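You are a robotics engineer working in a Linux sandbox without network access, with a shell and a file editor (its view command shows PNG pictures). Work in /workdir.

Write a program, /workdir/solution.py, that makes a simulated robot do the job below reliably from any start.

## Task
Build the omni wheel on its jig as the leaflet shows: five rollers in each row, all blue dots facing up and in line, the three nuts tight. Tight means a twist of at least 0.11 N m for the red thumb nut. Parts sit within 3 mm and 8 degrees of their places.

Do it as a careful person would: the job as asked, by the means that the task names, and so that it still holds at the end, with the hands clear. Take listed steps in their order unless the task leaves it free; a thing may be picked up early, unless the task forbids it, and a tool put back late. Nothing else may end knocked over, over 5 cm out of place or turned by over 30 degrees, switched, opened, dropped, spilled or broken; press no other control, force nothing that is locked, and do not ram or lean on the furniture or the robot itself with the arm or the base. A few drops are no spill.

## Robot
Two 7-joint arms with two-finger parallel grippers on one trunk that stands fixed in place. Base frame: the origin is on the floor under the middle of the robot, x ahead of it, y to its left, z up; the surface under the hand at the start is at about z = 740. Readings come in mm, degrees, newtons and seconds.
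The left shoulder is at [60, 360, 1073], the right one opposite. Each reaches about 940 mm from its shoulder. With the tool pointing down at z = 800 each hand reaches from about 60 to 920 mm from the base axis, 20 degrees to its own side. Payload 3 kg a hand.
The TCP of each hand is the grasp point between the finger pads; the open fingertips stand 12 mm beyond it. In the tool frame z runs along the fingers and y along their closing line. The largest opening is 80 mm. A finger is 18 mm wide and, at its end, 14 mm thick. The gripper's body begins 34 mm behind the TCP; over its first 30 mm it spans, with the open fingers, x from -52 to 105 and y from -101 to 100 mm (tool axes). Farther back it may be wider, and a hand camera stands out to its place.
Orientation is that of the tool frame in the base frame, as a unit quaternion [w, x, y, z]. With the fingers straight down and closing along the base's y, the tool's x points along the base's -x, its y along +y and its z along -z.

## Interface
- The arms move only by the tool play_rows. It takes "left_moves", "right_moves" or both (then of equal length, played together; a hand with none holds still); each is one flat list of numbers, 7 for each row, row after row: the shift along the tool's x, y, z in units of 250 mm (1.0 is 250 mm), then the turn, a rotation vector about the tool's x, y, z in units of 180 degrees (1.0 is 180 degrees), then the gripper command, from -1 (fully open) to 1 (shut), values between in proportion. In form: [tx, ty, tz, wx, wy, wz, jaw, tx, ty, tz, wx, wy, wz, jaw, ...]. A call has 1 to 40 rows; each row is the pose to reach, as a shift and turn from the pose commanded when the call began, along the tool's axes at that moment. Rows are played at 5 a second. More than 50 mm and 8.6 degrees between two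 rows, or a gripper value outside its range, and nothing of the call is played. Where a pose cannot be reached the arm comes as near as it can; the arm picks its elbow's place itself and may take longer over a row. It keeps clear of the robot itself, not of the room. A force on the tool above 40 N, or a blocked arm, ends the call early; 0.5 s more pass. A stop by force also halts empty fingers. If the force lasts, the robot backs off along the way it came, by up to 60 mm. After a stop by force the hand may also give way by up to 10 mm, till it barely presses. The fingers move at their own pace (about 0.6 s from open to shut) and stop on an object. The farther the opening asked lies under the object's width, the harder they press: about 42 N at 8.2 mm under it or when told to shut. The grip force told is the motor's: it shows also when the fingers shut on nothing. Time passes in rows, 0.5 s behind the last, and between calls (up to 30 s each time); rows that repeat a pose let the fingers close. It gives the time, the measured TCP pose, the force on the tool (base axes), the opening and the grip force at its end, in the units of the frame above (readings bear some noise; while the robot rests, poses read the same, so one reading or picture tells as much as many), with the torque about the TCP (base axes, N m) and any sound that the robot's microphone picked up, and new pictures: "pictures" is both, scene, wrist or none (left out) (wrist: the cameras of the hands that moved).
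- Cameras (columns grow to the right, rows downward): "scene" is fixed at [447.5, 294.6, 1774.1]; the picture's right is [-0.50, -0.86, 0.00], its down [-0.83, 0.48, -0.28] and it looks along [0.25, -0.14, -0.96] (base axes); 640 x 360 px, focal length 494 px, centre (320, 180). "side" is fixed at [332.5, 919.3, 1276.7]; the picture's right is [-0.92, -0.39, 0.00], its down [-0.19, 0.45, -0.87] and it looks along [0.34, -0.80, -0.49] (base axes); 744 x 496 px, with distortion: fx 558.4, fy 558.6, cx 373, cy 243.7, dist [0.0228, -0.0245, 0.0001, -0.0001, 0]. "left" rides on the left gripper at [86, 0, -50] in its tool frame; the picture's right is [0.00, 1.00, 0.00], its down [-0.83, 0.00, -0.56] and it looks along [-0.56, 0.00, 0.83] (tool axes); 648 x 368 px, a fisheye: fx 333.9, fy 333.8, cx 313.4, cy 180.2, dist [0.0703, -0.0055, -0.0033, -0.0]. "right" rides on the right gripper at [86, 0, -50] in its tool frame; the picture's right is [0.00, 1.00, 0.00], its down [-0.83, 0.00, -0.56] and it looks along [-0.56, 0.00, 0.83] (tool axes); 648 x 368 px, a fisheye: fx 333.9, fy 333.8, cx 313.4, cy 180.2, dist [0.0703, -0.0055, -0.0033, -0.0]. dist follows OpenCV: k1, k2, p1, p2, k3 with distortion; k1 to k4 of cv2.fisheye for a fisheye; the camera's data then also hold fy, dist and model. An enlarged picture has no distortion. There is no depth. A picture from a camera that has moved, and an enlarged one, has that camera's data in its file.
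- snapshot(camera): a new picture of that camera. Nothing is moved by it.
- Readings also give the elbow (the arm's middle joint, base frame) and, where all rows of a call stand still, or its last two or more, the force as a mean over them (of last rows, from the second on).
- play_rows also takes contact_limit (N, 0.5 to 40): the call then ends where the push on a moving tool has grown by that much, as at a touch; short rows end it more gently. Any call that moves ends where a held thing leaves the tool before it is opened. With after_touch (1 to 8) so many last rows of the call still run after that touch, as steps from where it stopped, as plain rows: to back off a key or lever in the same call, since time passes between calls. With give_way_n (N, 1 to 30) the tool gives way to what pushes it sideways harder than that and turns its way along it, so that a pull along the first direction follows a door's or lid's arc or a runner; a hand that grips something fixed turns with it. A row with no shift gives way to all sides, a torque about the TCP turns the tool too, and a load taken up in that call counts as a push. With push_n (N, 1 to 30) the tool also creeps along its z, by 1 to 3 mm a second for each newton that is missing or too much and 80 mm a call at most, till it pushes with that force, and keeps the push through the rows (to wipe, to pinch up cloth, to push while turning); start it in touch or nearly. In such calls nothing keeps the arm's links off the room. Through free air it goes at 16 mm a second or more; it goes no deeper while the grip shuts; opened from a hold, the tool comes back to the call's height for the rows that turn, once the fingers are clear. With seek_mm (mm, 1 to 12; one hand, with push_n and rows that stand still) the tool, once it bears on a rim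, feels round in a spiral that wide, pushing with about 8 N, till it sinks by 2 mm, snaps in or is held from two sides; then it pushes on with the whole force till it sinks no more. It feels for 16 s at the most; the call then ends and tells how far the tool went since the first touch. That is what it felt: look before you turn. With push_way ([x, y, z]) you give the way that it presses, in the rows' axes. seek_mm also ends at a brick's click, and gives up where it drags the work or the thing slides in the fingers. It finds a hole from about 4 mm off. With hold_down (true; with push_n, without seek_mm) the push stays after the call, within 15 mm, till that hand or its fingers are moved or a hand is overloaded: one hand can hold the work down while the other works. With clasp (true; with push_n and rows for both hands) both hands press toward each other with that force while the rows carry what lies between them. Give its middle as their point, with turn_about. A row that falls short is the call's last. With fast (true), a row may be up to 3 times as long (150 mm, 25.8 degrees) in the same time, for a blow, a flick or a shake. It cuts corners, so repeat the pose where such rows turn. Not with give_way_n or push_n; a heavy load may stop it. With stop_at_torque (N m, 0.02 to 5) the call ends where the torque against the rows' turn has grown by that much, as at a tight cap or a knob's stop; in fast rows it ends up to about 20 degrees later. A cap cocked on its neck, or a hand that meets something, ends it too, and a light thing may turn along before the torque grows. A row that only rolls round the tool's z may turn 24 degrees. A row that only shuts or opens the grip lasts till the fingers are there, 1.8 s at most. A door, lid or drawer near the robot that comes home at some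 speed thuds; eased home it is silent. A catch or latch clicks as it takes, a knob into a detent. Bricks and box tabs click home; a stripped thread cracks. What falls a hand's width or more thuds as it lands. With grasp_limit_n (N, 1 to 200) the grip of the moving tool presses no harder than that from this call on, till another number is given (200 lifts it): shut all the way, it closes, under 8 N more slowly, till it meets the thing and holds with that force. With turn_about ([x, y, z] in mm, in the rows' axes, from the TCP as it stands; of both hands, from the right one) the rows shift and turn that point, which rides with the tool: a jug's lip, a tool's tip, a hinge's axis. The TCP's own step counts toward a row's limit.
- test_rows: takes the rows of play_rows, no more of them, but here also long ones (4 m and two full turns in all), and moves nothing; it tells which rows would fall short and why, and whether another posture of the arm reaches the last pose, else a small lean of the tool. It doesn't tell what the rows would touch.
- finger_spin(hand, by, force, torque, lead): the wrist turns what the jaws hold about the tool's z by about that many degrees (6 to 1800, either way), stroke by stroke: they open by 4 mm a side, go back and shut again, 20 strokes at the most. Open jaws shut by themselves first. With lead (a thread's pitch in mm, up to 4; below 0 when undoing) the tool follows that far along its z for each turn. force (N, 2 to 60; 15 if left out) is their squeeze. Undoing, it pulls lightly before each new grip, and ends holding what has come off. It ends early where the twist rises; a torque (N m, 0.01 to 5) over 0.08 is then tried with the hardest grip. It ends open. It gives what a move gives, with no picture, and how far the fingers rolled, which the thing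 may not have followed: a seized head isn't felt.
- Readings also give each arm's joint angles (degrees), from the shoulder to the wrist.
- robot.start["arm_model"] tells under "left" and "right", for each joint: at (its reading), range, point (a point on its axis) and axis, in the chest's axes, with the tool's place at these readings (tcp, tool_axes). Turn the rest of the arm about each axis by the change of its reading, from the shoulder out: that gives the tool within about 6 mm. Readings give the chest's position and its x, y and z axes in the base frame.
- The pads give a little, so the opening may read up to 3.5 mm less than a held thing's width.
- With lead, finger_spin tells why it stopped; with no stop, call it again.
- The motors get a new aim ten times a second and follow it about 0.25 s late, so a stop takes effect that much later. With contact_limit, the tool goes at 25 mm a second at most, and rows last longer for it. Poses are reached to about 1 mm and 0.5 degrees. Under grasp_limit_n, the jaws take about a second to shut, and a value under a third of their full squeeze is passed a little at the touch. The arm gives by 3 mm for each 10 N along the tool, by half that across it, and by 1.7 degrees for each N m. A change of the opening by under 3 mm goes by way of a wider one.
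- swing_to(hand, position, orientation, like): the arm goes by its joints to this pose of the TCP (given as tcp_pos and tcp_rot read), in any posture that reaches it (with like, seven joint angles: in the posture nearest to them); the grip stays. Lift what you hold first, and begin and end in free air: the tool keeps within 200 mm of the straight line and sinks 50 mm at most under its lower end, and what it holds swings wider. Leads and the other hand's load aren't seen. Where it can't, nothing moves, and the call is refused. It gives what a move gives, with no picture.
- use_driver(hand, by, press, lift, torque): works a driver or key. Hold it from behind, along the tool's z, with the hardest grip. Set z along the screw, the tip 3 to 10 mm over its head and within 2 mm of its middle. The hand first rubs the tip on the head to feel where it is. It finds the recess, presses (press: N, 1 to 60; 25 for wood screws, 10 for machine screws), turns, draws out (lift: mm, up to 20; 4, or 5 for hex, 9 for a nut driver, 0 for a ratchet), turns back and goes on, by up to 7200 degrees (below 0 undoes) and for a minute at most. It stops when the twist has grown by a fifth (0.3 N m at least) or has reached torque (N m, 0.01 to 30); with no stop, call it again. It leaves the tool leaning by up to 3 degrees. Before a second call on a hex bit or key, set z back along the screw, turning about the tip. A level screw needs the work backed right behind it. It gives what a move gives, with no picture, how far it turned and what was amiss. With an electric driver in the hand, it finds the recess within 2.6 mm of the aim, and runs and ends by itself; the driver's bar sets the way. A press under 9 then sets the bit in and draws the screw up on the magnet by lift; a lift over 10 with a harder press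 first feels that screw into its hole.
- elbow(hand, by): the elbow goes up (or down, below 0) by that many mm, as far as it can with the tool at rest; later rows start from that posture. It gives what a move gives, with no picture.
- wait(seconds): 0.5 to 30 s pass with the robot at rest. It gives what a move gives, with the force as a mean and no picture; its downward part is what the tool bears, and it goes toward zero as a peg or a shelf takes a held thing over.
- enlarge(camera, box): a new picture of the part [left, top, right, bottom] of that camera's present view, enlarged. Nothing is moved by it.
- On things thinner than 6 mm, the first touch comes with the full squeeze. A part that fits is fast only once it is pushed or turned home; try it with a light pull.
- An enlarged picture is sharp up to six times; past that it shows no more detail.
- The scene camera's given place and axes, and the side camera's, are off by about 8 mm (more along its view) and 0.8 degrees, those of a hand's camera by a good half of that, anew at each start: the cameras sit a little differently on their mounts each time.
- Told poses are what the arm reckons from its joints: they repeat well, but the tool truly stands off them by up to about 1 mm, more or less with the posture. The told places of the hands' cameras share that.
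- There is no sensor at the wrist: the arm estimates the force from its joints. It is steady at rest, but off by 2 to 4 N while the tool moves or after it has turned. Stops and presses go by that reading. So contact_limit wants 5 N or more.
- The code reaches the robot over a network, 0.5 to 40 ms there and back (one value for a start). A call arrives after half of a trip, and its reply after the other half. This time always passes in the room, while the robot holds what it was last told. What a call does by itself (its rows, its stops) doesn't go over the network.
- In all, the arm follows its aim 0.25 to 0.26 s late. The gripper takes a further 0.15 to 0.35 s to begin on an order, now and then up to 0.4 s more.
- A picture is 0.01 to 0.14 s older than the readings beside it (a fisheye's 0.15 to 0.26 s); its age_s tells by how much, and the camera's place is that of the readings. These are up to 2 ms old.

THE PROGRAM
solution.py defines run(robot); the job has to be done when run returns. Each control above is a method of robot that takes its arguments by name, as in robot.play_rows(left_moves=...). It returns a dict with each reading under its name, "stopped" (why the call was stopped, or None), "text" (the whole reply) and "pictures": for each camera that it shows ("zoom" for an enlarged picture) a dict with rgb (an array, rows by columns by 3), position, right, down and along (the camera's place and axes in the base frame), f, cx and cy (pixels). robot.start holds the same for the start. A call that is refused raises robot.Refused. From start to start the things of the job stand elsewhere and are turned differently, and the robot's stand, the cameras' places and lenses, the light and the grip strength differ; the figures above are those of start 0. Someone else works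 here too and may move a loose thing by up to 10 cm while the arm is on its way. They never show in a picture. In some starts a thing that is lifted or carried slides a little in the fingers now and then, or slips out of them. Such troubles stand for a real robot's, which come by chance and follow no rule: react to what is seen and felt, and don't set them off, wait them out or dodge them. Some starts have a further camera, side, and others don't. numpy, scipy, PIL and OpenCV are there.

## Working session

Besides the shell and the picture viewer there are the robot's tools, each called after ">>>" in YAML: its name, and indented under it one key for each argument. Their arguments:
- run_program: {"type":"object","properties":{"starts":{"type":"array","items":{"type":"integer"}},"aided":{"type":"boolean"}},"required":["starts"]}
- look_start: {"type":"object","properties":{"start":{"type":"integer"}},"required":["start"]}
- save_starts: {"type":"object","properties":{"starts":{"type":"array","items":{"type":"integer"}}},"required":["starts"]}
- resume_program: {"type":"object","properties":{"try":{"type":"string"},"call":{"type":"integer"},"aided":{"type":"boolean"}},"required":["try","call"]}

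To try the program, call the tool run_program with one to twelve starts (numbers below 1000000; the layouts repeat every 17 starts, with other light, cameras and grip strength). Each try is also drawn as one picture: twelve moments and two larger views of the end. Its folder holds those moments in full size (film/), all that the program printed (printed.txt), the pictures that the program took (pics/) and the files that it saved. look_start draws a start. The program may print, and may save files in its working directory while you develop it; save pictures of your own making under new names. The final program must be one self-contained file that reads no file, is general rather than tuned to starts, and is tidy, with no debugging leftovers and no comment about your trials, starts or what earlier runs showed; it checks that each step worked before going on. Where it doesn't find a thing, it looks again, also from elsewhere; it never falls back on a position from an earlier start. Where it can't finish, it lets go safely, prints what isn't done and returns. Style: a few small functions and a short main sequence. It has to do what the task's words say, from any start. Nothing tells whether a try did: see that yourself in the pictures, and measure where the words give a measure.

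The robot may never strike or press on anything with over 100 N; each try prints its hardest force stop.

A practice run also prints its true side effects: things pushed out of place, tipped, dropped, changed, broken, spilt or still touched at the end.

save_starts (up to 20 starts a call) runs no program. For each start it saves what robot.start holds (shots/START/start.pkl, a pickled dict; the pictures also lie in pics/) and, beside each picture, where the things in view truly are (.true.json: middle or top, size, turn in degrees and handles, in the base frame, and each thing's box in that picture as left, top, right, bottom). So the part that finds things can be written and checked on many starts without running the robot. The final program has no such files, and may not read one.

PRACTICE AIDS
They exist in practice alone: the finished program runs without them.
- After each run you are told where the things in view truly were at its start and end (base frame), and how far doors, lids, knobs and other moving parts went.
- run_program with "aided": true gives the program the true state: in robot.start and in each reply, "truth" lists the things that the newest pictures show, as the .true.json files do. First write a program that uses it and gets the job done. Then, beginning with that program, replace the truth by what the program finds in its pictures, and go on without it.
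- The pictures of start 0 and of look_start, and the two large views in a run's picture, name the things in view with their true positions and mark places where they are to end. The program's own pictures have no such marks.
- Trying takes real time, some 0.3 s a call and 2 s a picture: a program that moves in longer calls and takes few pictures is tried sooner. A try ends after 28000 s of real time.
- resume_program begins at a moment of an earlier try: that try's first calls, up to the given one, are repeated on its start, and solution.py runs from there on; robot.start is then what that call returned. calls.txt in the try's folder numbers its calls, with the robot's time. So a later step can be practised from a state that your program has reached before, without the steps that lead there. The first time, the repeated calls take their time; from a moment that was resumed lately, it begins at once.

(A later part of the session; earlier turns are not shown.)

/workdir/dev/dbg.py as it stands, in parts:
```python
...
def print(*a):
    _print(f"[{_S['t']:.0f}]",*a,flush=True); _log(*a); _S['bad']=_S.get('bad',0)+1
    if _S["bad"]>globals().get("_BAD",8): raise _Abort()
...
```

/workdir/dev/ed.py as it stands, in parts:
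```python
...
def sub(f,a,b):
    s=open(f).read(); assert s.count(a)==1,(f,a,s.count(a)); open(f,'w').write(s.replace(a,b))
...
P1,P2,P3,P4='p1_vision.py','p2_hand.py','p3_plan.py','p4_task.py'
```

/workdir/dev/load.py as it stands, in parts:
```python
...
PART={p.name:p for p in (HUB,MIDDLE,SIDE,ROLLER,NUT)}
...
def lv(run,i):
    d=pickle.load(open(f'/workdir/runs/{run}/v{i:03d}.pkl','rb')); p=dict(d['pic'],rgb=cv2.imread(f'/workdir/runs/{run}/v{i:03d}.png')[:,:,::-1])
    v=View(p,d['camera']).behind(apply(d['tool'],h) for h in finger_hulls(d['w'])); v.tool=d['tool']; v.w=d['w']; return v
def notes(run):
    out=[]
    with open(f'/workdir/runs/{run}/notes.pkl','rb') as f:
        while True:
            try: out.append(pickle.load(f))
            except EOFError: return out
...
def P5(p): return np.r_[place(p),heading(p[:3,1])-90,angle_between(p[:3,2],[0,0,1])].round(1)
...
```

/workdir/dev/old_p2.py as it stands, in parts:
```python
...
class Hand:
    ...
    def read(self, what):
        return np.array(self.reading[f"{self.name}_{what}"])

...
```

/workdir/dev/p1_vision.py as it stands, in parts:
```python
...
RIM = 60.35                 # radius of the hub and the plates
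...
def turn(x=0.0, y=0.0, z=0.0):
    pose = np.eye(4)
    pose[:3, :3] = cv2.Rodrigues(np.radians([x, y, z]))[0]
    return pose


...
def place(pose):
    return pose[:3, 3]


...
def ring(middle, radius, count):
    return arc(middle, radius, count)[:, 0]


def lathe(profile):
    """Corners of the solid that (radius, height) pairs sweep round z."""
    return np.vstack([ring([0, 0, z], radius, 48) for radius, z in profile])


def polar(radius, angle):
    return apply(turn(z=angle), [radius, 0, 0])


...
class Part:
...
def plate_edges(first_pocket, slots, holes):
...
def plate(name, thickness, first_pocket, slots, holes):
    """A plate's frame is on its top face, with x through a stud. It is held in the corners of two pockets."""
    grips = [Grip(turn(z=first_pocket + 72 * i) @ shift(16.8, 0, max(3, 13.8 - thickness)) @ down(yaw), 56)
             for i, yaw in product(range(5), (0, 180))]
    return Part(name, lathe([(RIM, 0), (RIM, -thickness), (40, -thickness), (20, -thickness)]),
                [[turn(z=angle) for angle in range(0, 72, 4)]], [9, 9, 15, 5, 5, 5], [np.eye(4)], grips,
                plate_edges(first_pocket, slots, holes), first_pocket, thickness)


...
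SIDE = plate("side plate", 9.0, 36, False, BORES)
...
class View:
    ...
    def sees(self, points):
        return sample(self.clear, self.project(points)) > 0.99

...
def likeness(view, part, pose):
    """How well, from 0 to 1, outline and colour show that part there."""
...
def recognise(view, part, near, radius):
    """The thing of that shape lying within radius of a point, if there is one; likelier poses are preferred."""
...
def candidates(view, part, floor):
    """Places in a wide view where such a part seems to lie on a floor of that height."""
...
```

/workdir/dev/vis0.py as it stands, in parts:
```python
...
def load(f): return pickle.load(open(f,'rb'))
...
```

```bash
cd /workdir/dev && cat p4_task.py
```

```text
# ---------------------------------------------------------------- finding the things

def grounded(bench, view, thing):
    """The thing, slid along the line of sight onto the floor unless it clearly lies higher."""
    gap = bench.over_floor(corners(thing))
    if gap > 0.2 * norm(place(thing.pose) - place(view.camera)) / size(thing.part):
        return thing
    return Thing(thing.part, moved_to(thing.pose, view.at_height(place(thing.pose), thing.pose[2, 3] - gap)))


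def scan(bench, hand, floor=TABLE_Z + BOARD[2]):
    """Adds what the hand's camera shows from where it is to the loose things."""
    wide = hand.look_round()
    for shape, parts in ((SIDE, (MIDDLE, SIDE)), (ROLLER, (ROLLER,)), (NUT, (NUT,))):
        for near in candidates(wide, shape, floor) if any(map(bench.missing, parts)) else []:
            sight = np.linspace(near, wide.at_height(near, near[2] + 30), 7)
            if bench.room(sight) < (2 if shape is NUT else 7):
                continue
            view = hand.look_at(near, size(shape) + 20)
            thing = recognise(view, shape, near, 12)
            if thing and thing.part in parts and bench.room(place(thing.pose)[None]) > 3:
                bench.loose.append(grounded(bench, view, thing))
                if shape is SIDE and apart(thing.pose, bench.hub) > 2 * RIM and bench.over_floor(corners(thing)) > 7:
                    bench.posts.append((place(thing.pose), 31, -thing.part.thickness))


def lookouts(bench):
    """(point, distance, twist) for views that cover the table: its middle first, then hidden and outer places."""
    middle = [(-170, 330), (90, 330), (90, 100), (-170, 100), (-170, -100), (90, -100), (90, -330), (-170, -330)]
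    outer = [(-170, -520), (90, -520), (210, -330), (-330, -330), (-330, 0), (-330, 330), (210, 330), (90, 520),
             (-170, 520)]
    views = [(x, y, 340, 0) for x, y in middle]
    views += [(60, y, 280, twist) for y, twist in product((-190, 0, 190), (-95, 95))]
    views += [(x, y, 340, 0) for x, y in outer] + [(x, y, 260, 40) for x, y in middle]
    return [(apply(bench.board, [x, y, 0]), distance, twist) for x, y, distance, twist in views]


def survey(bench, first=()):
    """Looks over the table, from one place after another, till no part is missing."""
    for point, distance, twist in [(point, 300, 0) for point in first] + lookouts(bench):
        if not any(bench.missing(seat.part) for seat in bench.seats):
            break
        hand = min(bench.hands, key=lambda hand: norm(point - hand.shoulder) + 0.2 * norm(point - place(hand.aim)))
        hand.opening = 80
        travel(bench, hand, hand.viewpoint(point, distance, twist or -hand.bearing(point), 20))
        scan(bench, hand)


def look_again(bench, hand, thing):
    """Corrects the pose of a thing under the hand, and tells whether it is there. A nut's ends aren't mixed up."""
    view = hand.look_at(place(thing.pose), size(thing.part) + 25)
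    found = recognise(view, thing.part, place(thing.pose), 22)
    if found is None or found.part is not thing.part:
        return False
    pose = grounded(bench, view, found).pose
    thing.pose = pose @ turn(y=180 * (pose[:3, 2] @ thing.pose[:3, 2] < 0))
    return True


def measure_wheel(bench, view, hidden=()):
    """Corrects the hub's pose by the top plate's outline, if that shows well."""
    wheel = bench.wheel()
    level = max(i for i, thing in enumerate(wheel) if thing.part in PLATES)
    part, on_hub = wheel[level].part, inv(bench.hub) @ wheel[level].pose
    view = view.behind(apply(thing.pose, 1.08 * thing.part.hull) for thing in wheel[level + 1:] + list(hidden))
    pose = fit(view, part, wheel[level].pose, [2, 2, 1, 0.01, 0.01, 2])
    if likeness(view, part, pose) > 0.45:
        bench.hub = pose @ inv(on_hub)


def check_seat(bench, hand, seat):
    """Looks whether a seat is filled, and how far its part stands over it."""
    part, goal = seat.part, bench.hub @ seat.pose
    view = hand.look_at(place(goal), size(part) + 14)
    heights, slack = ([0], [0.3, 0.3, 0.2, 0.3, 0.01, 0.5]) if part is ROLLER else ([0, 3, 6], [1, 1, 1, 0.5, 0.5, 1])
    poses = [fit(view, part, goal @ shift(z=z), slack, (2, 1.2, 0.7, 0.5)) for z in heights]
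    pose = max(poses, key=lambda pose: likeness(view, part, pose))
    seat.height = pose[2, 3] - goal[2, 3]
    in_place = apart(pose, goal) < 2.6 and seat.height < (2 if part is ROLLER else 9)
    seat.filled = in_place and likeness(view, part, pose) > 0.5


def inspect(bench, hand, seats):
    """Looks at the wheel from above and notes which of these seats are filled."""
    middle = place(bench.hub @ shift(z=seats[0].pose[2, 3]))
    hand.opening = 80
    travel(bench, hand, hand.viewpoint(middle, 190, pitch=8))
    if seats[0].part not in PLATES:
        measure_wheel(bench, hand.look_at(middle, 72))
    for seat in seats:
        check_seat(bench, hand, seat)


# ---------------------------------------------------------------- handling

def pick(bench, thing, seats):
    """Picks a loose thing up, after a fresh look from just over it; gives the hand."""
    seen_from = None
    for _ in range(4):
        way = way_to_pick(bench, thing, seats)
        if way is None:
            raise Setback(f"there is no room to grip the {thing.part.name}")
        hand, grip, tool = way
        if seen_from is hand and is_at(hand, tool @ shift(z=-55)):
            break
        hand.opening = grip.width + 11
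        travel(bench, hand, tool @ shift(z=-55))
        if not look_again(bench, hand, thing):
            bench.loose.remove(thing)
            bench.failed.append(tool)
            raise Setback(f"the {thing.part.name} is no longer there")
        seen_from = hand
    else:
        raise Setback(f"the {thing.part.name} doesn't lie still")
    hand.opening = grip.width + 11
    over = tool @ shift(z=-32)
    hand.move(over)
    if hand.approach(tool):
        hand.settle(tool, 0.7)
    elif not close(hand.pose(), tool, 3.5, 3):
        bench.failed.append(tool)
        raise Setback(f"something is in the way at the {thing.part.name}")
    hand.set_fingers(0, grasp_limit_n=200 if thing.part in PLATES else 25)
    bench.loose.remove(thing)
    hand.grip, hand.load = grip, Thing(thing.part, inv(grip.pose))
    if not hand.holds():
        bench.failed.append(tool)
        raise Setback(f"the fingers missed the {thing.part.name}")
    if not hand.move(over, 12) or not hand.holds():
        raise Setback(f"the {thing.part.name} didn't come up")
    return hand


def let_go(hand):
    hand.set_fingers(min(hand.grip.width + 9, 80))
    hand.load = None
    hand.move(hand.aim @ shift(z=-55), 14)


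def put_down(bench, hand):
    """Lays the held thing where either hand can take it afresh."""
    way = way_to_put_down(bench, hand)
    if way is None:
        raise Setback(f"there is no room for the {hand.load.part.name}")
    tool, = way
    travel(bench, hand, shift(z=20) @ tool)
    hand.approach(tool, 6)
    thing = Thing(hand.load.part, tool @ hand.load.pose)
    let_go(hand)
    if look_again(bench, hand, thing):
        bench.loose.append(thing)


def measure_load(hand):
    """Sees how the held thing sits between the fingers."""
    part, tool = hand.load.part, hand.pose()
    view = hand.look_at(apply(tool, [20, 0, 5]), 65) if part in PLATES else hand.look_at(
        place(tool @ hand.load.pose), size(part) + 12)
    slack = {ROLLER: [3, 3, 3, 0.5, 0.01, 0.5], NUT: [3, 3, 3, 0.05, 1, 0.01]}.get(part, part.slack)
    best, best_pose = 0.0, None
    for tilt, z, x in product((0, -8, 8), (0, 3, -3, 6), (0, -3, 3)):
        pose = fit(view, part, tool @ shift(x, 0, z) @ turn(y=tilt) @ hand.load.pose, slack)
        merit = likeness(view, part, pose)
        if merit > best + 0.02:
            best, best_pose = merit, pose
        if best > 0.87:
            break
    if best < 0.6:
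        raise Setback(f"the {part.name} doesn't sit in the fingers as it should")
    hand.load.pose = inv(tool) @ best_pose


def line_up(bench, hand, seat, twin):
    """Brings the held part exactly over its seat."""
    measure_load(hand)
    held = hand.load.pose
    if seat.part is NUT and not close(held, inv(hand.grip.pose), 4, 7):
        raise Setback("the nut has slid in the fingers")
    if seat.part not in PLATES:
        view = hand.look_at(place(bench.hub @ shift(z=seat.pose[2, 3])), 72)
        measure_wheel(bench, view, [Thing(seat.part, hand.pose() @ held)])
        held = moved_to(inv(hand.grip.pose), place(held))
    goal = shift(z=seat.entry) @ bench.hub @ seat.pose @ twin @ inv(held)
    if not hand.move(hand.aim @ inv(hand.pose()) @ goal, 5, contact_limit=10):
        raise Setback(f"something is in the way of the {seat.part.name}")
    hand.settle(goal, 0.35)


def height_over(bench, hand, seat):
    return (hand.pose() @ hand.load.pose - bench.hub @ seat.pose)[2, 3]


def lower(bench, hand, seat):
    """Lowers the held part, going on after light touches."""
    for _ in range(3):
        goal = shift(z=seat.release - height_over(bench, hand, seat)) @ hand.aim
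        if hand.move(goal, 1.2 if seat.part is NUT else 2.5, contact_limit=9 if seat.part in PLATES else 7):
            break
    if not hand.holds():
        raise Setback(f"the {seat.part.name} slipped out of the fingers")
    if seat.part is NUT:
        with suppress(Setback):
            measure_load(hand)


def fit_part(bench, hand, seat, twin):
    """Carries the held part to its seat and lowers it in."""
    travel(bench, hand, shift(z=47) @ bench.hub @ seat.pose @ twin @ hand.grip.pose)
    for _ in range(3):
        line_up(bench, hand, seat, twin)
        lower(bench, hand, seat)
        if height_over(bench, hand, seat) < seat.inside:
            return
        hand.move(shift(z=47 - height_over(bench, hand, seat)) @ hand.aim, 8)
    raise Setback(f"the {seat.part.name} doesn't go in")


def rock(bench, seat):
    """Rocks a plate that hangs on a roller's end between loose fingers, so that it sinks onto its seat."""
    goal = bench.hub @ seat.pose
    hand, grip = cheapest([(hand.effort(goal @ grip.pose) + apart(hand.aim, goal) / 50, hand, grip)
                           for hand, grip in product(bench.hands, seat.part.grips)],
                          lambda hand, grip: turning(hand, goal @ grip.pose))
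    hand.grip, hand.opening = grip, grip.width + 9
    travel(bench, hand, goal @ shift(z=45) @ grip.pose)
    hand.approach(goal @ shift(z=7) @ grip.pose)
    hand.set_fingers(grip.width + 1.5)
    for angle in (4, -4, 5.5, -5.5, 0):
        hand.move(goal @ turn(z=angle) @ shift(z=7) @ grip.pose, 1)
    let_go(hand)
    check_seat(bench, hand, seat)


def wound_back(bench, hand, seat):
    """The turn round a nut's seat at which strokes begin: the wrist far back, the fingers clear of the other nuts."""
    pose = bench.hub @ seat.pose
    wanted = hand.bearing(place(pose)) - 45 * hand.side + STROKE / 2 - heading(pose[:3, 0])
    clear = 180 * round(wanted / 180)
    return turn(z=clear + np.clip(wanted - clear, -30, 30))


def start_thread(bench, hand, seat):
    """Gives the held nut a first turn on the tip of its stud. One that slid over the thread is to be turned over."""
    if height_over(bench, hand, seat) < 2.8:
        hand.load.pose = hand.load.pose @ turn(y=180)
        hand.move(shift(z=45) @ hand.aim, 5)
        raise Setback("the nut doesn't take the thread from this end")
    axis = shift(*place(hand.load.pose))
    hand.play([hand.aim @ axis @ shift(z=PITCH * angle / 360) @ turn(z=angle) @ inv(axis)
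               for angle in range(0, STROKE, 8)])


def stroke(hand, squeeze, stages):
    """Grips a nut, turns it in stages, lets go and turns back; gives the twist that the nut has withstood.

    The opening ripples with the nut's eight corners once the nut stands still and the fingers slide round it.
    """
    start, step = hand.aim, STROKE / stages
    hand.roll(0, 0.6, step, grasp_limit_n=squeeze)
    widths = [hand.width()]
    while len(widths) < stages:
        hand.play([hand.aim @ turn(z=step)])
        widths.append(hand.width())
    ripple = 2 * abs(np.mean((widths - np.mean(widths)) * np.exp(8j * np.radians(step) * np.arange(stages))))
    twist = LEVER * hand.squeeze() if ripple > 0.22 and np.ptp(widths) < 1.5 else 0.0
    hand.roll(NUT.grips[0].width + 8, -0.6, -to_numbers(inv(start) @ hand.aim)[5])
    if not close(hand.aim, start, 0.01, 0.01):
        hand.move(start)
    return twist


def screw_down(bench, seat):
    """Runs a started nut down its stud with a light grip, then tightens it with a firm one."""
    grip, top = NUT.grips[0], place(bench.hub @ shift(z=seat.pose[2, 3]))
    hand = min(bench.hands, key=lambda hand: hand.effort(bench.hub @ seat.pose @ wound_back(bench, hand, seat)
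                                                         @ grip.pose @ turn(z=90)) + apart(hand.aim, bench.hub) / 100)
    on_hub = seat.pose @ wound_back(bench, hand, seat) @ shift(z=0.8) @ grip.pose
    hand.opening, tight = grip.width + 8, False
    for _ in range(4):
        travel(bench, hand, shift(z=40) @ bench.hub @ on_hub)
        measure_wheel(bench, hand.look_at(top, 72))
        check_seat(bench, hand, seat)
        if not seat.filled:
            raise Setback("the nut has come off its stud")
        if tight and seat.height < 1:
            seat.slack = not all(other.filled for other in bench.seats)     # later nuts ease it a little
            return
        hand.approach(bench.hub @ on_hub)
        hand.settle(bench.hub @ on_hub, 0.35)
        for _ in range(round(seat.height / PITCH * 360 / STROKE + 0.8) if seat.height > 1 else 0):
            stroke(hand, 18, 1)
        tight = any(stroke(hand, 35, 11) > TIGHT for _ in range(3))
        hand.move(shift(z=40) @ hand.aim, 14)
    raise Setback("the nut doesn't get tight")


def fill_a_seat(bench, seats):
    """Fetches the nearest part for these seats and fits it, or else lays it where it can be taken better."""
    part = seats[0].part
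    behind = bench.board @ shift(60)
    things = sorted((thing for thing in bench.loose if thing.part is part), key=lambda t: apart(t.pose, behind))
    thing = next((thing for thing in things if way_to_pick(bench, thing, seats)), None)
    if thing is None:
        bench.loose = [thing for thing in bench.loose if thing not in things]
        raise Setback(f"no {part.name} is within reach")
    hand = pick(bench, thing, seats)
    way = cheapest(ways_to_fit(bench, hand, hand.grip, seats),
                   lambda seat, twin: turning(hand, bench.hub @ seat.pose @ twin @ hand.grip.pose))
    if way is None:
        put_down(bench, hand)
        return
    seat, twin = way
    fit_part(bench, hand, seat, wound_back(bench, hand, seat) if part is NUT else twin)
    if part is NUT:
        start_thread(bench, hand, seat)
    let_go(hand)
    check_seat(bench, hand, seat)
    if not seat.filled:
        raise Setback(f"the {part.name} doesn't sit right")


def active(bench):
    return max(bench.hands, key=lambda hand: apart(hand.aim, hand.home))


def recover(bench, seats):
    """After a setback: frees the hand, then sees what is on the wheel and where the rest lies."""
    hand = active(bench)
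    here = np.r_[hand.aim[:2, 3], TABLE_Z]
    if hand.holds():
        put_down(bench, hand)
    elif hand.load:
        let_go(hand)
    if norm(here[:2] - bench.hub[:2, 3]) < 130:
        inspect(bench, hand, seats)
        scan(bench, hand, bench.hub[2, 3] + seats[0].pose[2, 3])
    survey(bench, [here])


def advance(bench, seats):
    """Does the next thing that a step needs; tells whether the step is done."""
    if active(bench).load:
        raise Setback("the hand isn't free")
    crowding = [thing for thing in bench.loose if thing.part is NUT and apart(thing.pose, bench.hub) < 122
                and len(bench.wheel()) == 1 and way_to_pick(bench, thing, [])]
    high = [seat for seat in seats if seat.filled and seat.height > 2]
    empty = [seat for seat in seats if not seat.filled]
    slack = [seat for seat in seats if seat.slack]
    if crowding:
        put_down(bench, pick(bench, crowding[0], []))
    elif high:
        (screw_down if high[0].part is NUT else rock)(bench, high[0])
    elif empty:
        fill_a_seat(bench, empty)
    elif slack:
        screw_down(bench, slack[0])
    else:
        inspect(bench, active(bench), seats)
        if not all(seat.filled and seat.height <= 2 for seat in seats):
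            raise Setback(f"a {seats[0].part.name} has left its seat")
        return True
    return False


def do_step(bench, seats):
    """Fills the seats of one step and checks them all, with new tries after setbacks."""
    tries = 30 + 3 * len(seats)
    while tries > 0:
        try:
            if advance(bench, seats):
                return
            tries -= 1
        except Setback as setback:
            print(f"Trying again: {setback}.")
            tries -= 3
            with suppress(Setback):
                recover(bench, seats)
    raise Setback("too many tries have failed")


def get_ready(hands, seats):
    """Finds the hub, and makes both arms and their cameras agree on where it is."""
    for hand in hands:
        hand.swing(hand.home)
    first, rough = find_hub(hands)
    second, = (hand for hand in hands if hand is not first)
    hub = calibrate(first, rough)
    first.swing(first.home)
    second.swing(second.viewpoint(place(hub), 300))
    second.offset = shift(*place(hub) - place(calibrate(second, hub)))
    second.aim = second.offset @ second.aim
    return Bench(hands, hub, seats)


def withdraw(hand):
    """Sets down whatever the hand still holds, and takes it clear of the table."""
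    with suppress(Setback):
        if hand.holds():
            hand.move(shift(z=TABLE_Z - hand.aim[2, 3]) @ hand.aim, 4, contact_limit=6)
        if hand.load:
            let_go(hand)
        hand.swing(hand.home)


def run(robot):
    hands, steps = [Hand(robot, "right"), Hand(robot, "left")], wheel_steps()
    try:
        bench = get_ready(hands, sum(steps.values(), []))
        survey(bench)
        for name in list(steps):
            do_step(bench, steps[name])
            del steps[name]
        print("The wheel is built.")
    except Setback as setback:
        print(f"Stopped: {setback}. Not done: {', '.join(steps)}.")
    for hand in hands:
        withdraw(hand)
```

```bash
cd /workdir/dev && cat mk.sh mkr.py dbg.py resume.py drop.py bad1.py ed.py; ls /workdir/runs | tail -30
```

```text
#!/bin/sh
cd /workdir/dev; cat p1_vision.py p2_hand.py p3_plan.py p4_task.py "$@" > ../solution.py; python3 -m py_compile ../solution.py; wc -l ../solution.py
import sys,os
run,step,n,drops=sys.argv[1:5]
open('/tmp/head.py','w').write(f"\n_STATE={open(f'/workdir/runs/{run}/step{step}.state','rb').read()!r}\n_NSTEPS={n}\n_DROPS={drops}\n")
os.system('./mk.sh dbg.py /tmp/head.py resume.py drop.py '+' '.join(sys.argv[5:]))
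import pickle
t=pickle.load(open(f'/workdir/runs/{run}/step{step}.state','rb'))['t']
C=[l.split() for l in open(f'/workdir/runs/{run}/calls.txt')]
i=next(i for i,c in enumerate(C) if abs(float(c[1])-t)<.11 and c[3] in('play_rows','swing_to'))
while C[i+1][3] in ('enlarge','snapshot'): i+=1
print('resume',run,'call',C[i][0])


# ================= development hooks
import pickle as _pk, time as _tm, functools as _ft
np.set_printoptions(suppress=True,linewidth=200,precision=2)
_S=dict(t=0,n=0,r0=_tm.time())
_print=print
def _log(*a):
    with open('log.txt','a') as f: _print(f"[{_S['t']:.0f}|{_tm.time()-_S['r0']:.0f}]",*a,file=f)
class _Abort(Exception): pass
def print(*a):
    _print(f"[{_S['t']:.0f}]",*a,flush=True); _log(*a); _S['bad']=_S.get('bad',0)+1
    if _S["bad"]>globals().get("_BAD",8): raise _Abort()
_run=run
def run(robot):
    try: _run(robot)
    except _Abort: _print('aborted')
def _extra(r): return [l for l in r['text'].split('\n') if l.strip() and not l.startswith(('left_','right_','chest','t:','left joints','right joints','stops so far','truth'))]
def _safe(_f,*a,**k):
    try:
        if _f: _f(*a,**k)
    except _Abort: raise
    except Exception as e: _log('HOOK ERROR',repr(e))
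def _wrap(name,after=None,before=None,owner=None):
    f=getattr(owner,name) if owner else globals()[name]
    @_ft.wraps(f)
    def g(*a,**k):
        _safe(before,*a,**k)
        r=f(*a,**k)
        _safe(after,r,*a,**k)
        return r
    if owner: setattr(owner,name,g)
    else: globals()[name]=g
def _P(p): return np.r_[place(p),heading(p[:3,1])-90,angle_between(p[:3,2],[0,0,1])].round(1)
def _aplay(r,h,poses,**k):
    _S['t']=h.reading['t']; e=_extra(h.reading)
    if _S['t']>2200: raise _Abort()
    if not r or e: _log('  play',h.name,r,'miss',to_numbers(inv(poses[-1])@h.pose()),'F',h.reading[h.name+'_force'],'w',h.width(),[x.replace('the force on the tool changed by as much as was asked; the commanded pose now lies on the row','').replace("'s line, as far along as the tool got",'contact')[:160] for x in e])
_wrap('play',_aplay,owner=Hand)
def _aview(v,h,pic):
    _S['n']+=1; pic['id']=_S['n']
    cv2.imwrite(f"v{_S['n']:03d}.png",pic['rgb'][:,:,::-1])
    _pk.dump(dict(pic={k:x for k,x in pic.items() if k!='rgb'},camera=v.camera,tool=h.pose(),w=h.width(),hand=h.name),open(f"v{_S['n']:03d}.pkl",'wb'))
_wrap('view',_aview,owner=Hand)
def _note(view,**k):
    with open('notes.pkl','ab') as f: _pk.dump(dict(id=view.picture['id'],**k),f)
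def _arec(r,view,part,near,radius):
    _note(view,kind='rec',part=part.name,near=near,radius=radius,found=r and (r.part.name,r.pose))
    _log('   rec v%d'%view.picture['id'],part.name,near.round(0),'->',*((r.part.name,_P(r.pose),round(likeness(view,r.part,r.pose),2)) if r else [None]))
_wrap('recognise',_arec)
_wrap('calibrate',lambda r,h,hub:_log('CAL',h.name,to_numbers(h.mount),_P(r)))
def _asurvey(r,b,*a,**k): _log('SURVEY missing',[b.missing(p) for p in (ROLLER,MIDDLE,SIDE,NUT)],'n',len(b.loose))
_wrap('survey',_asurvey)
def _apick(h,b,t,s): _log('PICKED',t.part.name,h.name,'grip',t.part.grips.index(h.grip),'w',h.width(),_P(h.aim),'J',h.reading[h.name+'_joint angles'])
_wrap('pick',_apick,lambda b,t,s:_log('PICK',t.part.name,_P(t.pose)))
_wrap('put_down',lambda r,b,h:_log('PUT',_P(h.aim)))
_wrap('measure_load',lambda r,h:_log('  load',_last(),to_numbers(h.grip.pose@h.load.pose)))
_wrap('measure_wheel',lambda r,b,v,*a:_log('  wheel',_last(),to_numbers(inv(b.board)@b.hub)[[0,1,2,5]]))
_wrap('line_up',lambda g,b,h,s,t:_log('  lined',to_numbers(inv(b.hub@s.pose@t)@h.pose()@h.load.pose)))
_wrap('fit_part',lambda g,b,h,s,t:_log('FITTED',s.part.name,b.seats.index(s),h.name,'twist',round(h.twist(h.aim)),to_numbers(inv(b.hub@s.pose@t)@h.pose()@h.load.pose),'F',h.reading[h.name+'_force']))
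def _alike(r,v,part,pose): _S['like']=(round(float(r),2),v,part,pose)
_wrap('likeness',_alike)
def _last():
    l,v,part,pose=_S['like']; _note(v,kind='fit',part=part.name,found=(part.name,pose)); return 'v%d %.2f'%(v.picture['id'],l)
_wrap('check_seat',lambda e,b,h,s:_log('  SEAT',b.seats.index(s),s.filled,round(s.height,1),_last(),to_numbers(inv(b.hub@s.pose)@_S['like'][3])))
def _aswing(r,h,p):
    t=_S['t']; _S['t']=h.reading['t']; _log('  swing',h.name,'%.1fs'%(_S['t']-t),to_numbers(inv(p)@h.pose()),h.reading[h.name+'_joint angles'],[x[:100] for x in _extra(h.reading)])
_wrap('swing',_aswing,owner=Hand)
_W=[]
_wrap('width',lambda w,h:_W.append(w) if _S.get('tt')!=h.reading['t'] and not _S.update(tt=h.reading['t']) else 0,owner=Hand)
_wrap('roll',None,lambda h,*a,**k:_S.update(g=h.squeeze(),F=h.reading[h.name+'_force'],e=to_numbers(inv(h.aim)@h.pose())[:3]),owner=Hand)
_wrap('stroke',lambda r,h,sq,n:_log('   stroke',h.name,'%.2f'%r,'g',_S['g'],_W[:-1],'e',_S['e'],'F',_S['F']),lambda *a:_W.clear())
_wrap('rock',None,lambda b,s:_log('ROCK'))
_wrap('screw_down',lambda r,b,s:_log('TIGHT'),lambda b,s:_log('SCREW'))
def _state(b,name):
    _pk.dump(dict(hub=b.hub,board=b.board,posts=b.posts,filled=[s.filled for s in b.seats],loose=[(t.part.name,t.pose) for t in b.loose],t=_S['t'],
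      hands={h.name:dict(offset=h.offset,mount=h.mount,eye=h.eye,aim=h.aim,opening=h.opening,shoulder=h.shoulder,lens={k:(x if k!='rgb' else np.zeros((368,648,0))) for k,x in h.lens.items()},load=h.load and (h.load.part.name,h.load.pose,h.load.part.grips.index(h.grip))) for h in b.hands}),open(name+'.state','wb'))
_wrap('do_step',None,lambda b,s:(_state(b,'step%d'%b.seats.index(s[0])),_log('STEP',s[0].part.name)))


# ---- resume harness
def _bench(robot):
    s=_pk.loads(_STATE)
    if 'arm_model' not in robot.start or 'left' not in robot.start.get('pictures',{}):
        robot.start=dict(robot.start,arm_model={n:dict(point=[[0,0,0]]) for n in ('left','right')},pictures={n:s['hands'][n]['lens'] for n in ('left','right')})
    hands=[Hand(robot,'right'),Hand(robot,'left')]; steps=wheel_steps()
    for h in hands:
        for k in ('offset','mount','eye','aim','opening','shoulder','lens'): setattr(h,k,s['hands'][h.name][k])
        h.home=moved_to(down(),h.shoulder+[290,60*h.side,-60])
    b=Bench(hands,s['hub'],sum(steps.values(),[])); b.board=s['board']; b.posts=s['posts']
    P={p.name:p for p in (HUB,MIDDLE,SIDE,ROLLER,NUT)}; b.loose=[Thing(P[n],p) for n,p in s['loose']]
    for x,f in zip(b.seats,s['filled']): x.filled=f
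    _S['t']=robot.start['t']
    return b,{k:v for k,v in steps.items() if not all(x.filled for x in v)}
def _run(robot):
    b,steps=_bench(robot)
    try:
        for name in list(steps)[:_NSTEPS]: do_step(b,steps[name])
        _print('done')
    except Setback as e: _print('Stopped',e)
    for h in b.hands: withdraw(h)


# ---- drop injection: _DROPS = {part name: [distance from the goal at which to let go, ...]} (None = no drop)
def _truth(h,names):
    T=h.robot.snapshot(camera='scene').get('truth',[])
    return [(t['name'][:12],t['centre'],t.get('yaw'),t['tilt']) for t in T if any(n in t['name'] for n in names)]
_fp=fit_part
def fit_part(b,h,seat,twin):
    L=_DROPS.get(seat.part.name,[]); d=L.pop(0) if L else None
    if d is None: return _fp(b,h,seat,twin)
    goal=shift(z=47)@b.hub@seat.pose@twin@h.grip.pose; R=route(b,h,goal,28)
    R=[p for a,c in zip(R,R[1:]) for p in between(a,c,3)]
    k=next(i for i,p in enumerate(R) if apart(p,goal)<=d)
    h.play(R[k::-1][::1][::-1] if k<2 else [p for a,c in zip([h.aim]+R[k::-6][::-1],R[k::-6][::-1]) for p in between(a,c,28)])
    h.opening=h.grip.width+8; h.play([h.aim]*3); h.set_fingers(h.grip.width-6)
    _log('DROPPED',seat.part.name,d,_P(h.pose()@h.load.pose),'w',h.width(),[t for t in _truth(h,[seat.part.name]) if norm(np.subtract(t[1],place(b.hub)))<220])
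    _S['bad']=_S.get('bad',0)-1
    raise Setback('injected drop')
_BAD=1
import re
def sub(f,a,b):
    s=open(f).read(); assert s.count(a)==1,(f,a,s.count(a)); open(f,'w').write(s.replace(a,b))
def fn(f,name,new,indent=''):
    L=open(f).read().split('\n'); i,=[k for k,l in enumerate(L) if l.startswith(indent+'def '+name+'(')]
    j=i+1
    while j<len(L) and (not L[j].strip() or L[j].startswith(indent+' ')): j+=1
    while not L[j-1].strip(): j-=1
    open(f,'w').write('\n'.join(L[:i]+new.strip('\n').split('\n')+L[j:]))
P1,P2,P3,P4='p1_vision.py','p2_hand.py','p3_plan.py','p4_task.py'
011_start7
012_start0
012_start11
012_start3
012_start5
013_start11
014_start11
015_start11
016_start11
017_start11
018_start0
018_start1
018_start11
018_start3
019_start1
020_start1
021_start17
021_start19
021_start21
021_start22
022_start17
023_start17
023_start19
023_start23
023_start24
024_start25
024_start26
024_start27
024_start34
025_start26
```

```bash
cd /workdir/dev && grep -n "^_DROPS" ../solution.py; cat /workdir/runs/025_start26/log.txt | cut -c1-220 | head -50; for r in 024_start25 024_start26 024_start27 024_start34 023_start24; do echo $r; cat /workdir/runs/$r/printed.txt | cut -c1-200; done
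```

```text
1380:_DROPS={'middle plate':[round(np.random.default_rng().uniform(0,130))]}
[221|234] STEP middle plate
[221|234] PICK middle plate [747.2  19.8 785.1  -0.2   0.2]
[224|237]    rec v1 middle plate [747.  20. 785.] -> middle plate [747.5  20.3 784.9  -0.    0.1] 0.93
[234|255] PICKED middle plate right grip 5 w 57.7 [730.7  20.2 819.9  -0.  179.9] J [23.7, 60.8, 9.6, 61.3, -9.9, 59.1, 33.9]
[238|270] DROPPED middle plate 140 [726.2 -41.3 829.3  -0.3   0.4] w 49.6 [('orange middl', [726.0, -43.0, 768.0], -90.0, 8)]
[238|270] Trying again: injected drop.
[243|281]    rec v3 side plate [725. -44. 780.] -> middle plate [725.6 -44.2 778.5  -0.5   7.6] 1.0
[243|281] SURVEY missing [0, 0, 0, 0] n 10
[243|281] PICK middle plate [725.3 -44.2 779.2  -0.5   7.6]
[246|284]    rec v4 middle plate [725. -44. 779.] -> middle plate [725.5 -44.1 778.6  -0.5   7.6] 0.94
[255|307] PICKED middle plate right grip 5 w 57.4 [706.6 -48.4 813.3  -0.5 172.4] J [14.5, 47.6, 12.3, 89.2, -5.7, 39.3, 27.5]
[258|320]   load v5 0.95 [ 0.18  0.19 -0.6  -0.   -0.22  0.21]
[263|329]   lined [ 0.18  0.03 42.62  0.1   0.12 -0.16]
[267|341] FITTED middle plate 5 right twist -18 [-0.19 -0.13  0.25  0.22 -0.33  0.29] F [-1.4, 0.4, -0.5]
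[270|350]   SEAT 5 True -0.2 v6 0.86 [ 0.23  0.04 -0.22  0.05 -0.02  0.01]
[272|356]   SEAT 5 True -0.1 v7 0.94 [ 0.46  0.3  -0.11  0.04  0.01 -0.03]
[276|364]   swing right 2.9s [ 0.7  -0.5  -0.1   0.   -0.11  0.  ] [-11.5, -44.0, -0.4, 166.6, -0.3, 57.3, -11.6] []
[277|365]   swing left 0.7s [ 0.17  0.17  0.4   0.11  0.23 -0.34] [-11.2, -43.8, -0.3, 166.5, -0.2, 57.5, -11.1] []
024_start25
[318] Trying again: the left hand didn't arrive: stopped in row 11 (left hand): the held thing left the tool; the commanded pose is now the measured one.
[1046] The wheel is built.
024_start26
[410] Trying again: the right hand didn't arrive: stopped in row 8 (right hand): the held thing left the tool; the commanded pose is now the measured one.
[1034] The wheel is built.
024_start27
[148] Trying again: the fingers missed the roller.
[256] Trying again: the middle plate didn't come up.
[426] Trying again: the left hand didn't arrive: stopped in row 14 (left hand): the held thing left the tool; the commanded pose is now the measured one.
[1072] The wheel is built.
024_start34
[493] Trying again: the fingers missed the nut.
[1126] The wheel is built.
023_start24
[92] Trying again: the nut is no longer there.
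[717] Trying again: no nut is within reach.
[973] The wheel is built.
```

>>> resume_program:
  try: "024_start26"
  call: 171
  aided: true

```text
start 26: the program ran to its end; ended at 449 s after 120 calls; force stops 0; side effects: none; picture: runs/026_start26/film.png
truly, at the start (base frame, mm): orange middle plate middle [747.0, 20.0, 774.0], turned -90.0 degrees; silver side plate middle [748.0, -360.0, 767.0], turned -90.0 degrees; black roller middle [537.0, -105.0, 759.0], turned 57.0 degrees; black roller middle [638.0, 44.0, 759.0], turned -12.0 degrees; black roller middle [453.0, -93.0, 751.0], turned -143.0 degrees; black roller middle [528.0, -2.0, 759.0], turned 33.0 degrees; black roller middle [464.0, 142.0, 751.0], turned -70.0 degrees; black roller middle [459.0, -308.0, 751.0], turned -102.0 degrees; black roller middle [543.0, -388.0, 759.0], turned 178.0 degrees; black roller middle [464.0, -257.0, 751.0], turned -60.0 degrees; black roller middle [584.0, -485.0, 759.0], turned 24.0 degrees; black roller middle [784.0, -217.0, 759.0], turned -17.0 degrees; red thumb nut middle [785.0, -110.0, 753.0], turned -150.0 degrees; red thumb nut middle [511.0, 111.0, 753.0], turned -73.0 degrees; red thumb nut middle [618.0, -296.0, 753.0], turned 39.0 degrees; silver wheel hub middle [674.0, -170.0, 791.0], turned -90.0 degrees
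truly, at the end (base frame, mm): orange middle plate middle [700.0, -101.0, 789.0], turned -82.0 degrees; silver side plate middle [748.0, -360.0, 767.0], turned -90.0 degrees; black roller middle [726.0, -170.0, 776.0], turned 91.0 degrees; black roller middle [691.0, -121.0, 776.0], turned -18.0 degrees; black roller middle [453.0, -93.0, 751.0], turned -143.0 degrees; black roller middle [691.0, -218.0, 776.0], turned 18.0 degrees; black roller middle [464.0, 142.0, 751.0], turned -70.0 degrees; black roller middle [459.0, -308.0, 751.0], turned -102.0 degrees; black roller middle [543.0, -388.0, 759.0], turned 178.0 degrees; black roller middle [634.0, -140.0, 776.0], turned -126.0 degrees; black roller middle [584.0, -485.0, 759.0], turned 24.0 degrees; black roller middle [634.0, -199.0, 776.0], turned -54.0 degrees; red thumb nut middle [785.0, -110.0, 753.0], turned -150.0 degrees; red thumb nut middle [511.0, 111.0, 753.0], turned -73.0 degrees; red thumb nut middle [618.0, -296.0, 753.0], turned 39.0 degrees; silver wheel hub middle [674.0, -170.0, 791.0], turned -90.0 degrees
[238] Trying again: injected drop.
[388] Trying again: no middle plate is within reach.
[449] Trying again: the middle plate is no longer there.
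aborted
```

```bash
cd /workdir/dev && cat /workdir/runs/026_start26/log.txt | cut -c1-220 | head -70; cat show.py; cat load.py
```

```text
[221|1] STEP middle plate
[221|1] PICK middle plate [747.2  19.8 785.1  -0.2   0.2]
[224|8]    rec v1 middle plate [747.  20. 785.] -> middle plate [747.3  20.2 785.   -0.    0.1] 0.93
[233|21] PICKED middle plate right grip 5 w 57.7 [730.4  20.2 820.   -0.  179.9] J [23.7, 60.3, 9.5, 62.1, -10.0, 58.4, 34.0]
[238|30] DROPPED middle plate 73 [ 701.2 -104.   853.2   -0.3    0.3] w 49.8 [('orange middl', [700.0, -101.0, 789.0], -82.0, 32)]
[238|30] Trying again: injected drop.
[244|34]   SEAT 5 False -0.6 v2 0.14 [-0.58 -0.39 -0.62  0.16  0.07 -0.03]
[247|41]    rec v5 side plate [706. -94. 789.] -> None
[251|44]   swing right 4.4s [-0.5  -0.3  -0.4   0.11  0.   -0.11] [-13.2, -43.8, 1.6, 166.4, 1.2, 57.3, -12.8] []
[262|56]   swing left 4.6s [ 0.07  0.07  0.4  -0.11  0.    0.  ] [-10.8, -43.9, -0.6, 166.7, -0.7, 57.3, -11.0] []
[266|62]    rec v9 side plate [702. -97. 799.] -> None
[266|64]    rec v10 side plate [702. -95. 798.] -> None
[301|98]    rec v19 side plate [702. -95. 798.] -> None
[344|140]   swing right 2.3s [ 0.3  -0.4  -0.3  -0.11  0.11 -0.23] [-11.4, -43.8, -0.5, 166.4, -0.3, 57.5, -11.8] []
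[372|175]   swing left 4.0s [ 0.47  0.07  0.5  -0.11  0.    0.23] [-11.1, -43.9, -0.4, 166.7, -0.5, 57.3, -11.4] []
[388|204] SURVEY missing [0, 1, 0, 0] n 9
[388|204] Trying again: no middle plate is within reach.
[394|216]   swing right 2.8s [-0.2 -0.5  0.   0.   0.   0. ] [-11.8, -43.7, 0.0, 166.5, 0.0, 57.3, -11.8] []
[405|230]   swing left 4.7s [-0.33  0.17 -0.3   0.11  0.23 -0.23] [-10.8, -43.7, -0.9, 166.4, -0.6, 57.5, -10.9] []
[409|237]    rec v44 side plate [702. -95. 798.] -> None
[444|290]    rec v53 side plate [702. -94. 795.] -> middle plate [702.6 -94.7 798.4   7.6  31.8] 0.96
[444|290] SURVEY missing [0, 0, 0, 0] n 10
[444|290] PICK middle plate [702.7 -94.7 799.7   7.6  31.8]
[449|298]    rec v54 middle plate [703. -95. 800.] -> None
[449|298] Trying again: the middle plate is no longer there.
exec(open('/workdir/dev/load.py').read())
size_=int(sys.argv[1]); ims=[]
for a in sys.argv[2:]:
    if 'start' in a: run=a; N=notes(run); continue
    i=int(a); v=lv(run,i); it=[(PART[n['found'][0]],n['found'][1]) for n in N if n['id']==i and n.get('found')]
    im=draw(v,it); cv2.putText(im,run.split('start')[1]+':'+a,(5,30),0,1,(0,255,255),2); ims.append(im)
sheet(ims,size=size_,cols=max(1,1600//size_))
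for _f in ('p1_vision','p2_hand','p3_plan','p4_task'): exec(compile(open(f'/workdir/dev/{_f}.py').read(),_f,'exec'))
import pickle,json,glob,sys,time,types
np.set_printoptions(suppress=True,linewidth=200,precision=2)
PART={p.name:p for p in (HUB,MIDDLE,SIDE,ROLLER,NUT)}
def truth(s):
    T={}
    for f in glob.glob(f'/workdir/shots/{s%17}/pics/*.true.json'):
        for t in json.load(open(f))['things']: T[(t['name'],tuple(t['centre']))]=t
    return list(T.values())
def lv(run,i):
    d=pickle.load(open(f'/workdir/runs/{run}/v{i:03d}.pkl','rb')); p=dict(d['pic'],rgb=cv2.imread(f'/workdir/runs/{run}/v{i:03d}.png')[:,:,::-1])
    v=View(p,d['camera']).behind(apply(d['tool'],h) for h in finger_hulls(d['w'])); v.tool=d['tool']; v.w=d['w']; return v
def notes(run):
    out=[]
    with open(f'/workdir/runs/{run}/notes.pkl','rb') as f:
        while True:
            try: out.append(pickle.load(f))
            except EOFError: return out
def draw(v,items,k=1):
    im=cv2.resize(np.ascontiguousarray(v.picture['rgb'][:,:,::-1]),None,fx=k,fy=k,interpolation=cv2.INTER_CUBIC)
    for part,pose in items:
        P=apply(pose,outline(v,part,pose))[:,0]
        for u,s in zip(v.project(P),v.sees(P)):
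            if np.all(np.abs(u)<5000): cv2.circle(im,tuple(int(x) for x in np.round(((u+.5)*k-.5)*16)),18,(0,255,0) if s else (255,0,255),-1,cv2.LINE_AA,4)
    return im
def sheet(ims,name='/tmp/a.png',cols=4,size=400):
    T=[]
    for im in ims:
        k=size/max(im.shape[:2]); im=cv2.resize(im,None,fx=k,fy=k,interpolation=cv2.INTER_AREA); t=np.zeros((size,size,3),np.uint8); t[:im.shape[0],:im.shape[1]]=im[:size,:size]; T.append(t)
    cols=min(cols,len(T)); T+=[T[0]*0]*(-len(T)%cols)
    cv2.imwrite(name,np.vstack([np.hstack(T[i:i+cols]) for i in range(0,len(T),cols)]))
def P5(p): return np.r_[place(p),heading(p[:3,1])-90,angle_between(p[:3,2],[0,0,1])].round(1)
def bench_from(run,name):
    s=pickle.load(open(f'/workdir/runs/{run}/{name}.state','rb')); n=int(run.split('start')[1])%17
    robot=types.SimpleNamespace(start=pickle.load(open(f'/workdir/shots/{n}/start.pkl','rb')))
    hands=[Hand(robot,'right'),Hand(robot,'left')]; steps=wheel_steps()
    for h in hands:
        for k in ('offset','mount','eye','aim','opening','shoulder'): setattr(h,k,s['hands'][h.name][k])
    b=Bench(hands,s['hub'],sum(steps.values(),[])); b.posts=s['posts']; b.loose=[Thing(PART[n],p) for n,p in s['loose']]
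    for x,f in zip(b.seats,s['filled']): x.filled=f
    return b,steps
```

View /workdir/runs/026_start26/film.png

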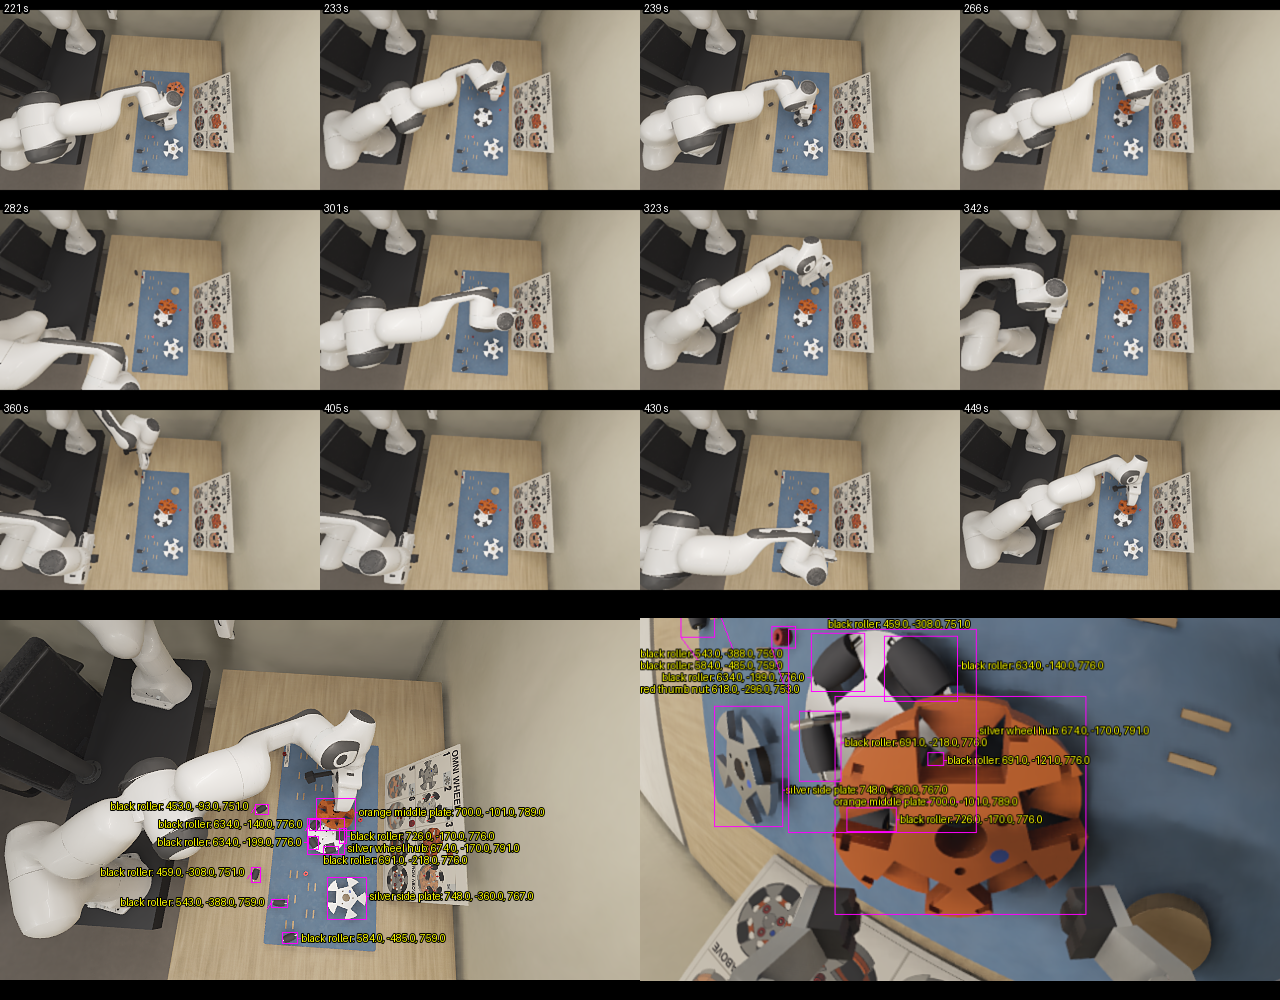

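```bash
cd /workdir/dev && mkdir -p bak4 && cp p?_*.py bak4/ && cat > /tmp/e.py <<'E'
from ed import *
sub(P1,'''    return Part(name, lathe([(RIM, 0), (RIM, -thickness), (40, -thickness), (20, -thickness)]),
                [[turn(z=angle) for angle in range(0, 72, 4)]], [9, 9, 15, 5, 5, 5], [np.eye(4)], grips,
                plate_edges(first_pocket, slots, holes), first_pocket, thickness)''',
'''    rests = [[turn(z=angle) for angle in range(0, 72, 4)]]
    rests += [[turn(*polar(lean, way)) @ turn(z=angle) for way, angle in product(range(0, 360, 30), range(0, 72, 6))]
              for lean in (20, 36)]
    return Part(name, lathe([(RIM, 0), (RIM, -thickness), (40, -thickness), (20, -thickness)]), rests,
                [9, 9, 15, 5, 5, 5], [np.eye(4)], grips, plate_edges(first_pocket, slots, holes), first_pocket, thickness)''')
E
PYTHONPATH=. python3 /tmp/e.py; cat > /tmp/t.py <<'E'
exec(open('/workdir/dev/load.py').read())
run='026_start26'
for n in notes(run):
    if n['kind']=='rec':
        v=lv(run,n['id']); t=time.time(); r=recognise(v,PART[n['part']],n['near'],n['radius'])
        print(n['id'],n['near'].round(),r and (r.part.name,P5(r.pose),round(likeness(v,r.part,r.pose),2)),round(time.time()-t,1))
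for f in sorted(glob.glob(f'/workdir/runs/{run}/v*.pkl')):
    i=int(f[-7:-4]); v=lv(run,i)
    if v.picture.get('model')=='fisheye' and v.sees(ring([702,-95,798],55,12)).mean()>.6:
        print(i,place(v.camera).round(),[c.round() for c in candidates(v,SIDE,748)])
E
python3 /tmp/t.py
```

```text
1 [747.  20. 785.] ('middle plate', array([747.3,  20.2, 785. ,  -0. ,   0.1]), np.float64(0.93)) 0.1
5 [706. -94. 789.] ('middle plate', array([702.7, -94.7, 798.3,   7.6,  31.8]), np.float64(0.94)) 0.5
9 [702. -97. 799.] ('middle plate', array([702.6, -94.7, 798.4,   7.6,  31.7]), np.float64(0.98)) 0.5
10 [702. -95. 798.] ('middle plate', array([702.5, -94.8, 798.2,   7.6,  31.7]), np.float64(0.97)) 0.5
19 [702. -95. 798.] ('middle plate', array([702.3, -94.7, 798.6,   7.6,  31.8]), np.float64(0.96)) 0.5
44 [702. -95. 798.] ('middle plate', array([702.5, -94.5, 798.5,   7.6,  31.7]), np.float64(0.97)) 0.5
53 [702. -94. 795.] ('middle plate', array([702.6, -94.7, 798.4,   7.6,  31.8]), np.float64(0.96)) 0.2
54 [703. -95. 800.] ('middle plate', array([702.4, -94.3, 798.5,   7.6,  31.7]), np.float64(0.95)) 0.6
3 [ 599. -197.  974.] [array([ 747., -360.,  770.]), array([ 675., -169.,  779.]), array([ 747., -360.,  770.])]
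4 [ 614. -107. 1032.] [array([ 675., -170.,  778.]), array([706., -94., 789.])]
7 [ 674.  166. 1066.] []
8 [ 647.  -89. 1071.] [array([702., -97., 799.]), array([ 675., -169.,  779.]), array([702., -95., 798.]), array([ 675., -173.,  765.])]
13 [ 684. -274. 1071.] [array([ 747., -360.,  771.]), array([ 676., -170.,  780.]), array([ 747., -360.,  771.]), array([ 959., -308.,  722.]), array([ 952., -182.,  762.])]
15 [ 424. -504. 1071.] []
18 [ 719. -105. 1014.] [array([ 675., -169.,  779.]), array([702., -95., 798.])]
20 [ 764. -231. 1013.] [array([ 676., -169.,  780.]), array([ 946., -186.,  757.])]
21 [ 705.   79. 1013.] []
22 [ 777.  -32. 1014.] []
29 [ 681.  192. 1068.] []
34 [620. -28. 990.] []
35 [ 491. -130.  994.] [array([ 675., -169.,  779.])]
42 [ 672.  165. 1067.] []
43 [ 647.  -89. 1072.] [array([ 675., -169.,  779.]), array([702., -95., 798.])]
47 [ 684. -273. 1071.] [array([ 747., -359.,  771.]), array([ 676., -170.,  779.]), array([ 747., -359.,  771.]), array([ 958., -308.,  723.]), array([ 676., -170.,  779.])]
49 [ 424. -504. 1071.] []
52 [ 719. -105. 1013.] [array([ 675., -169.,  779.]), array([702., -94., 795.])]
```

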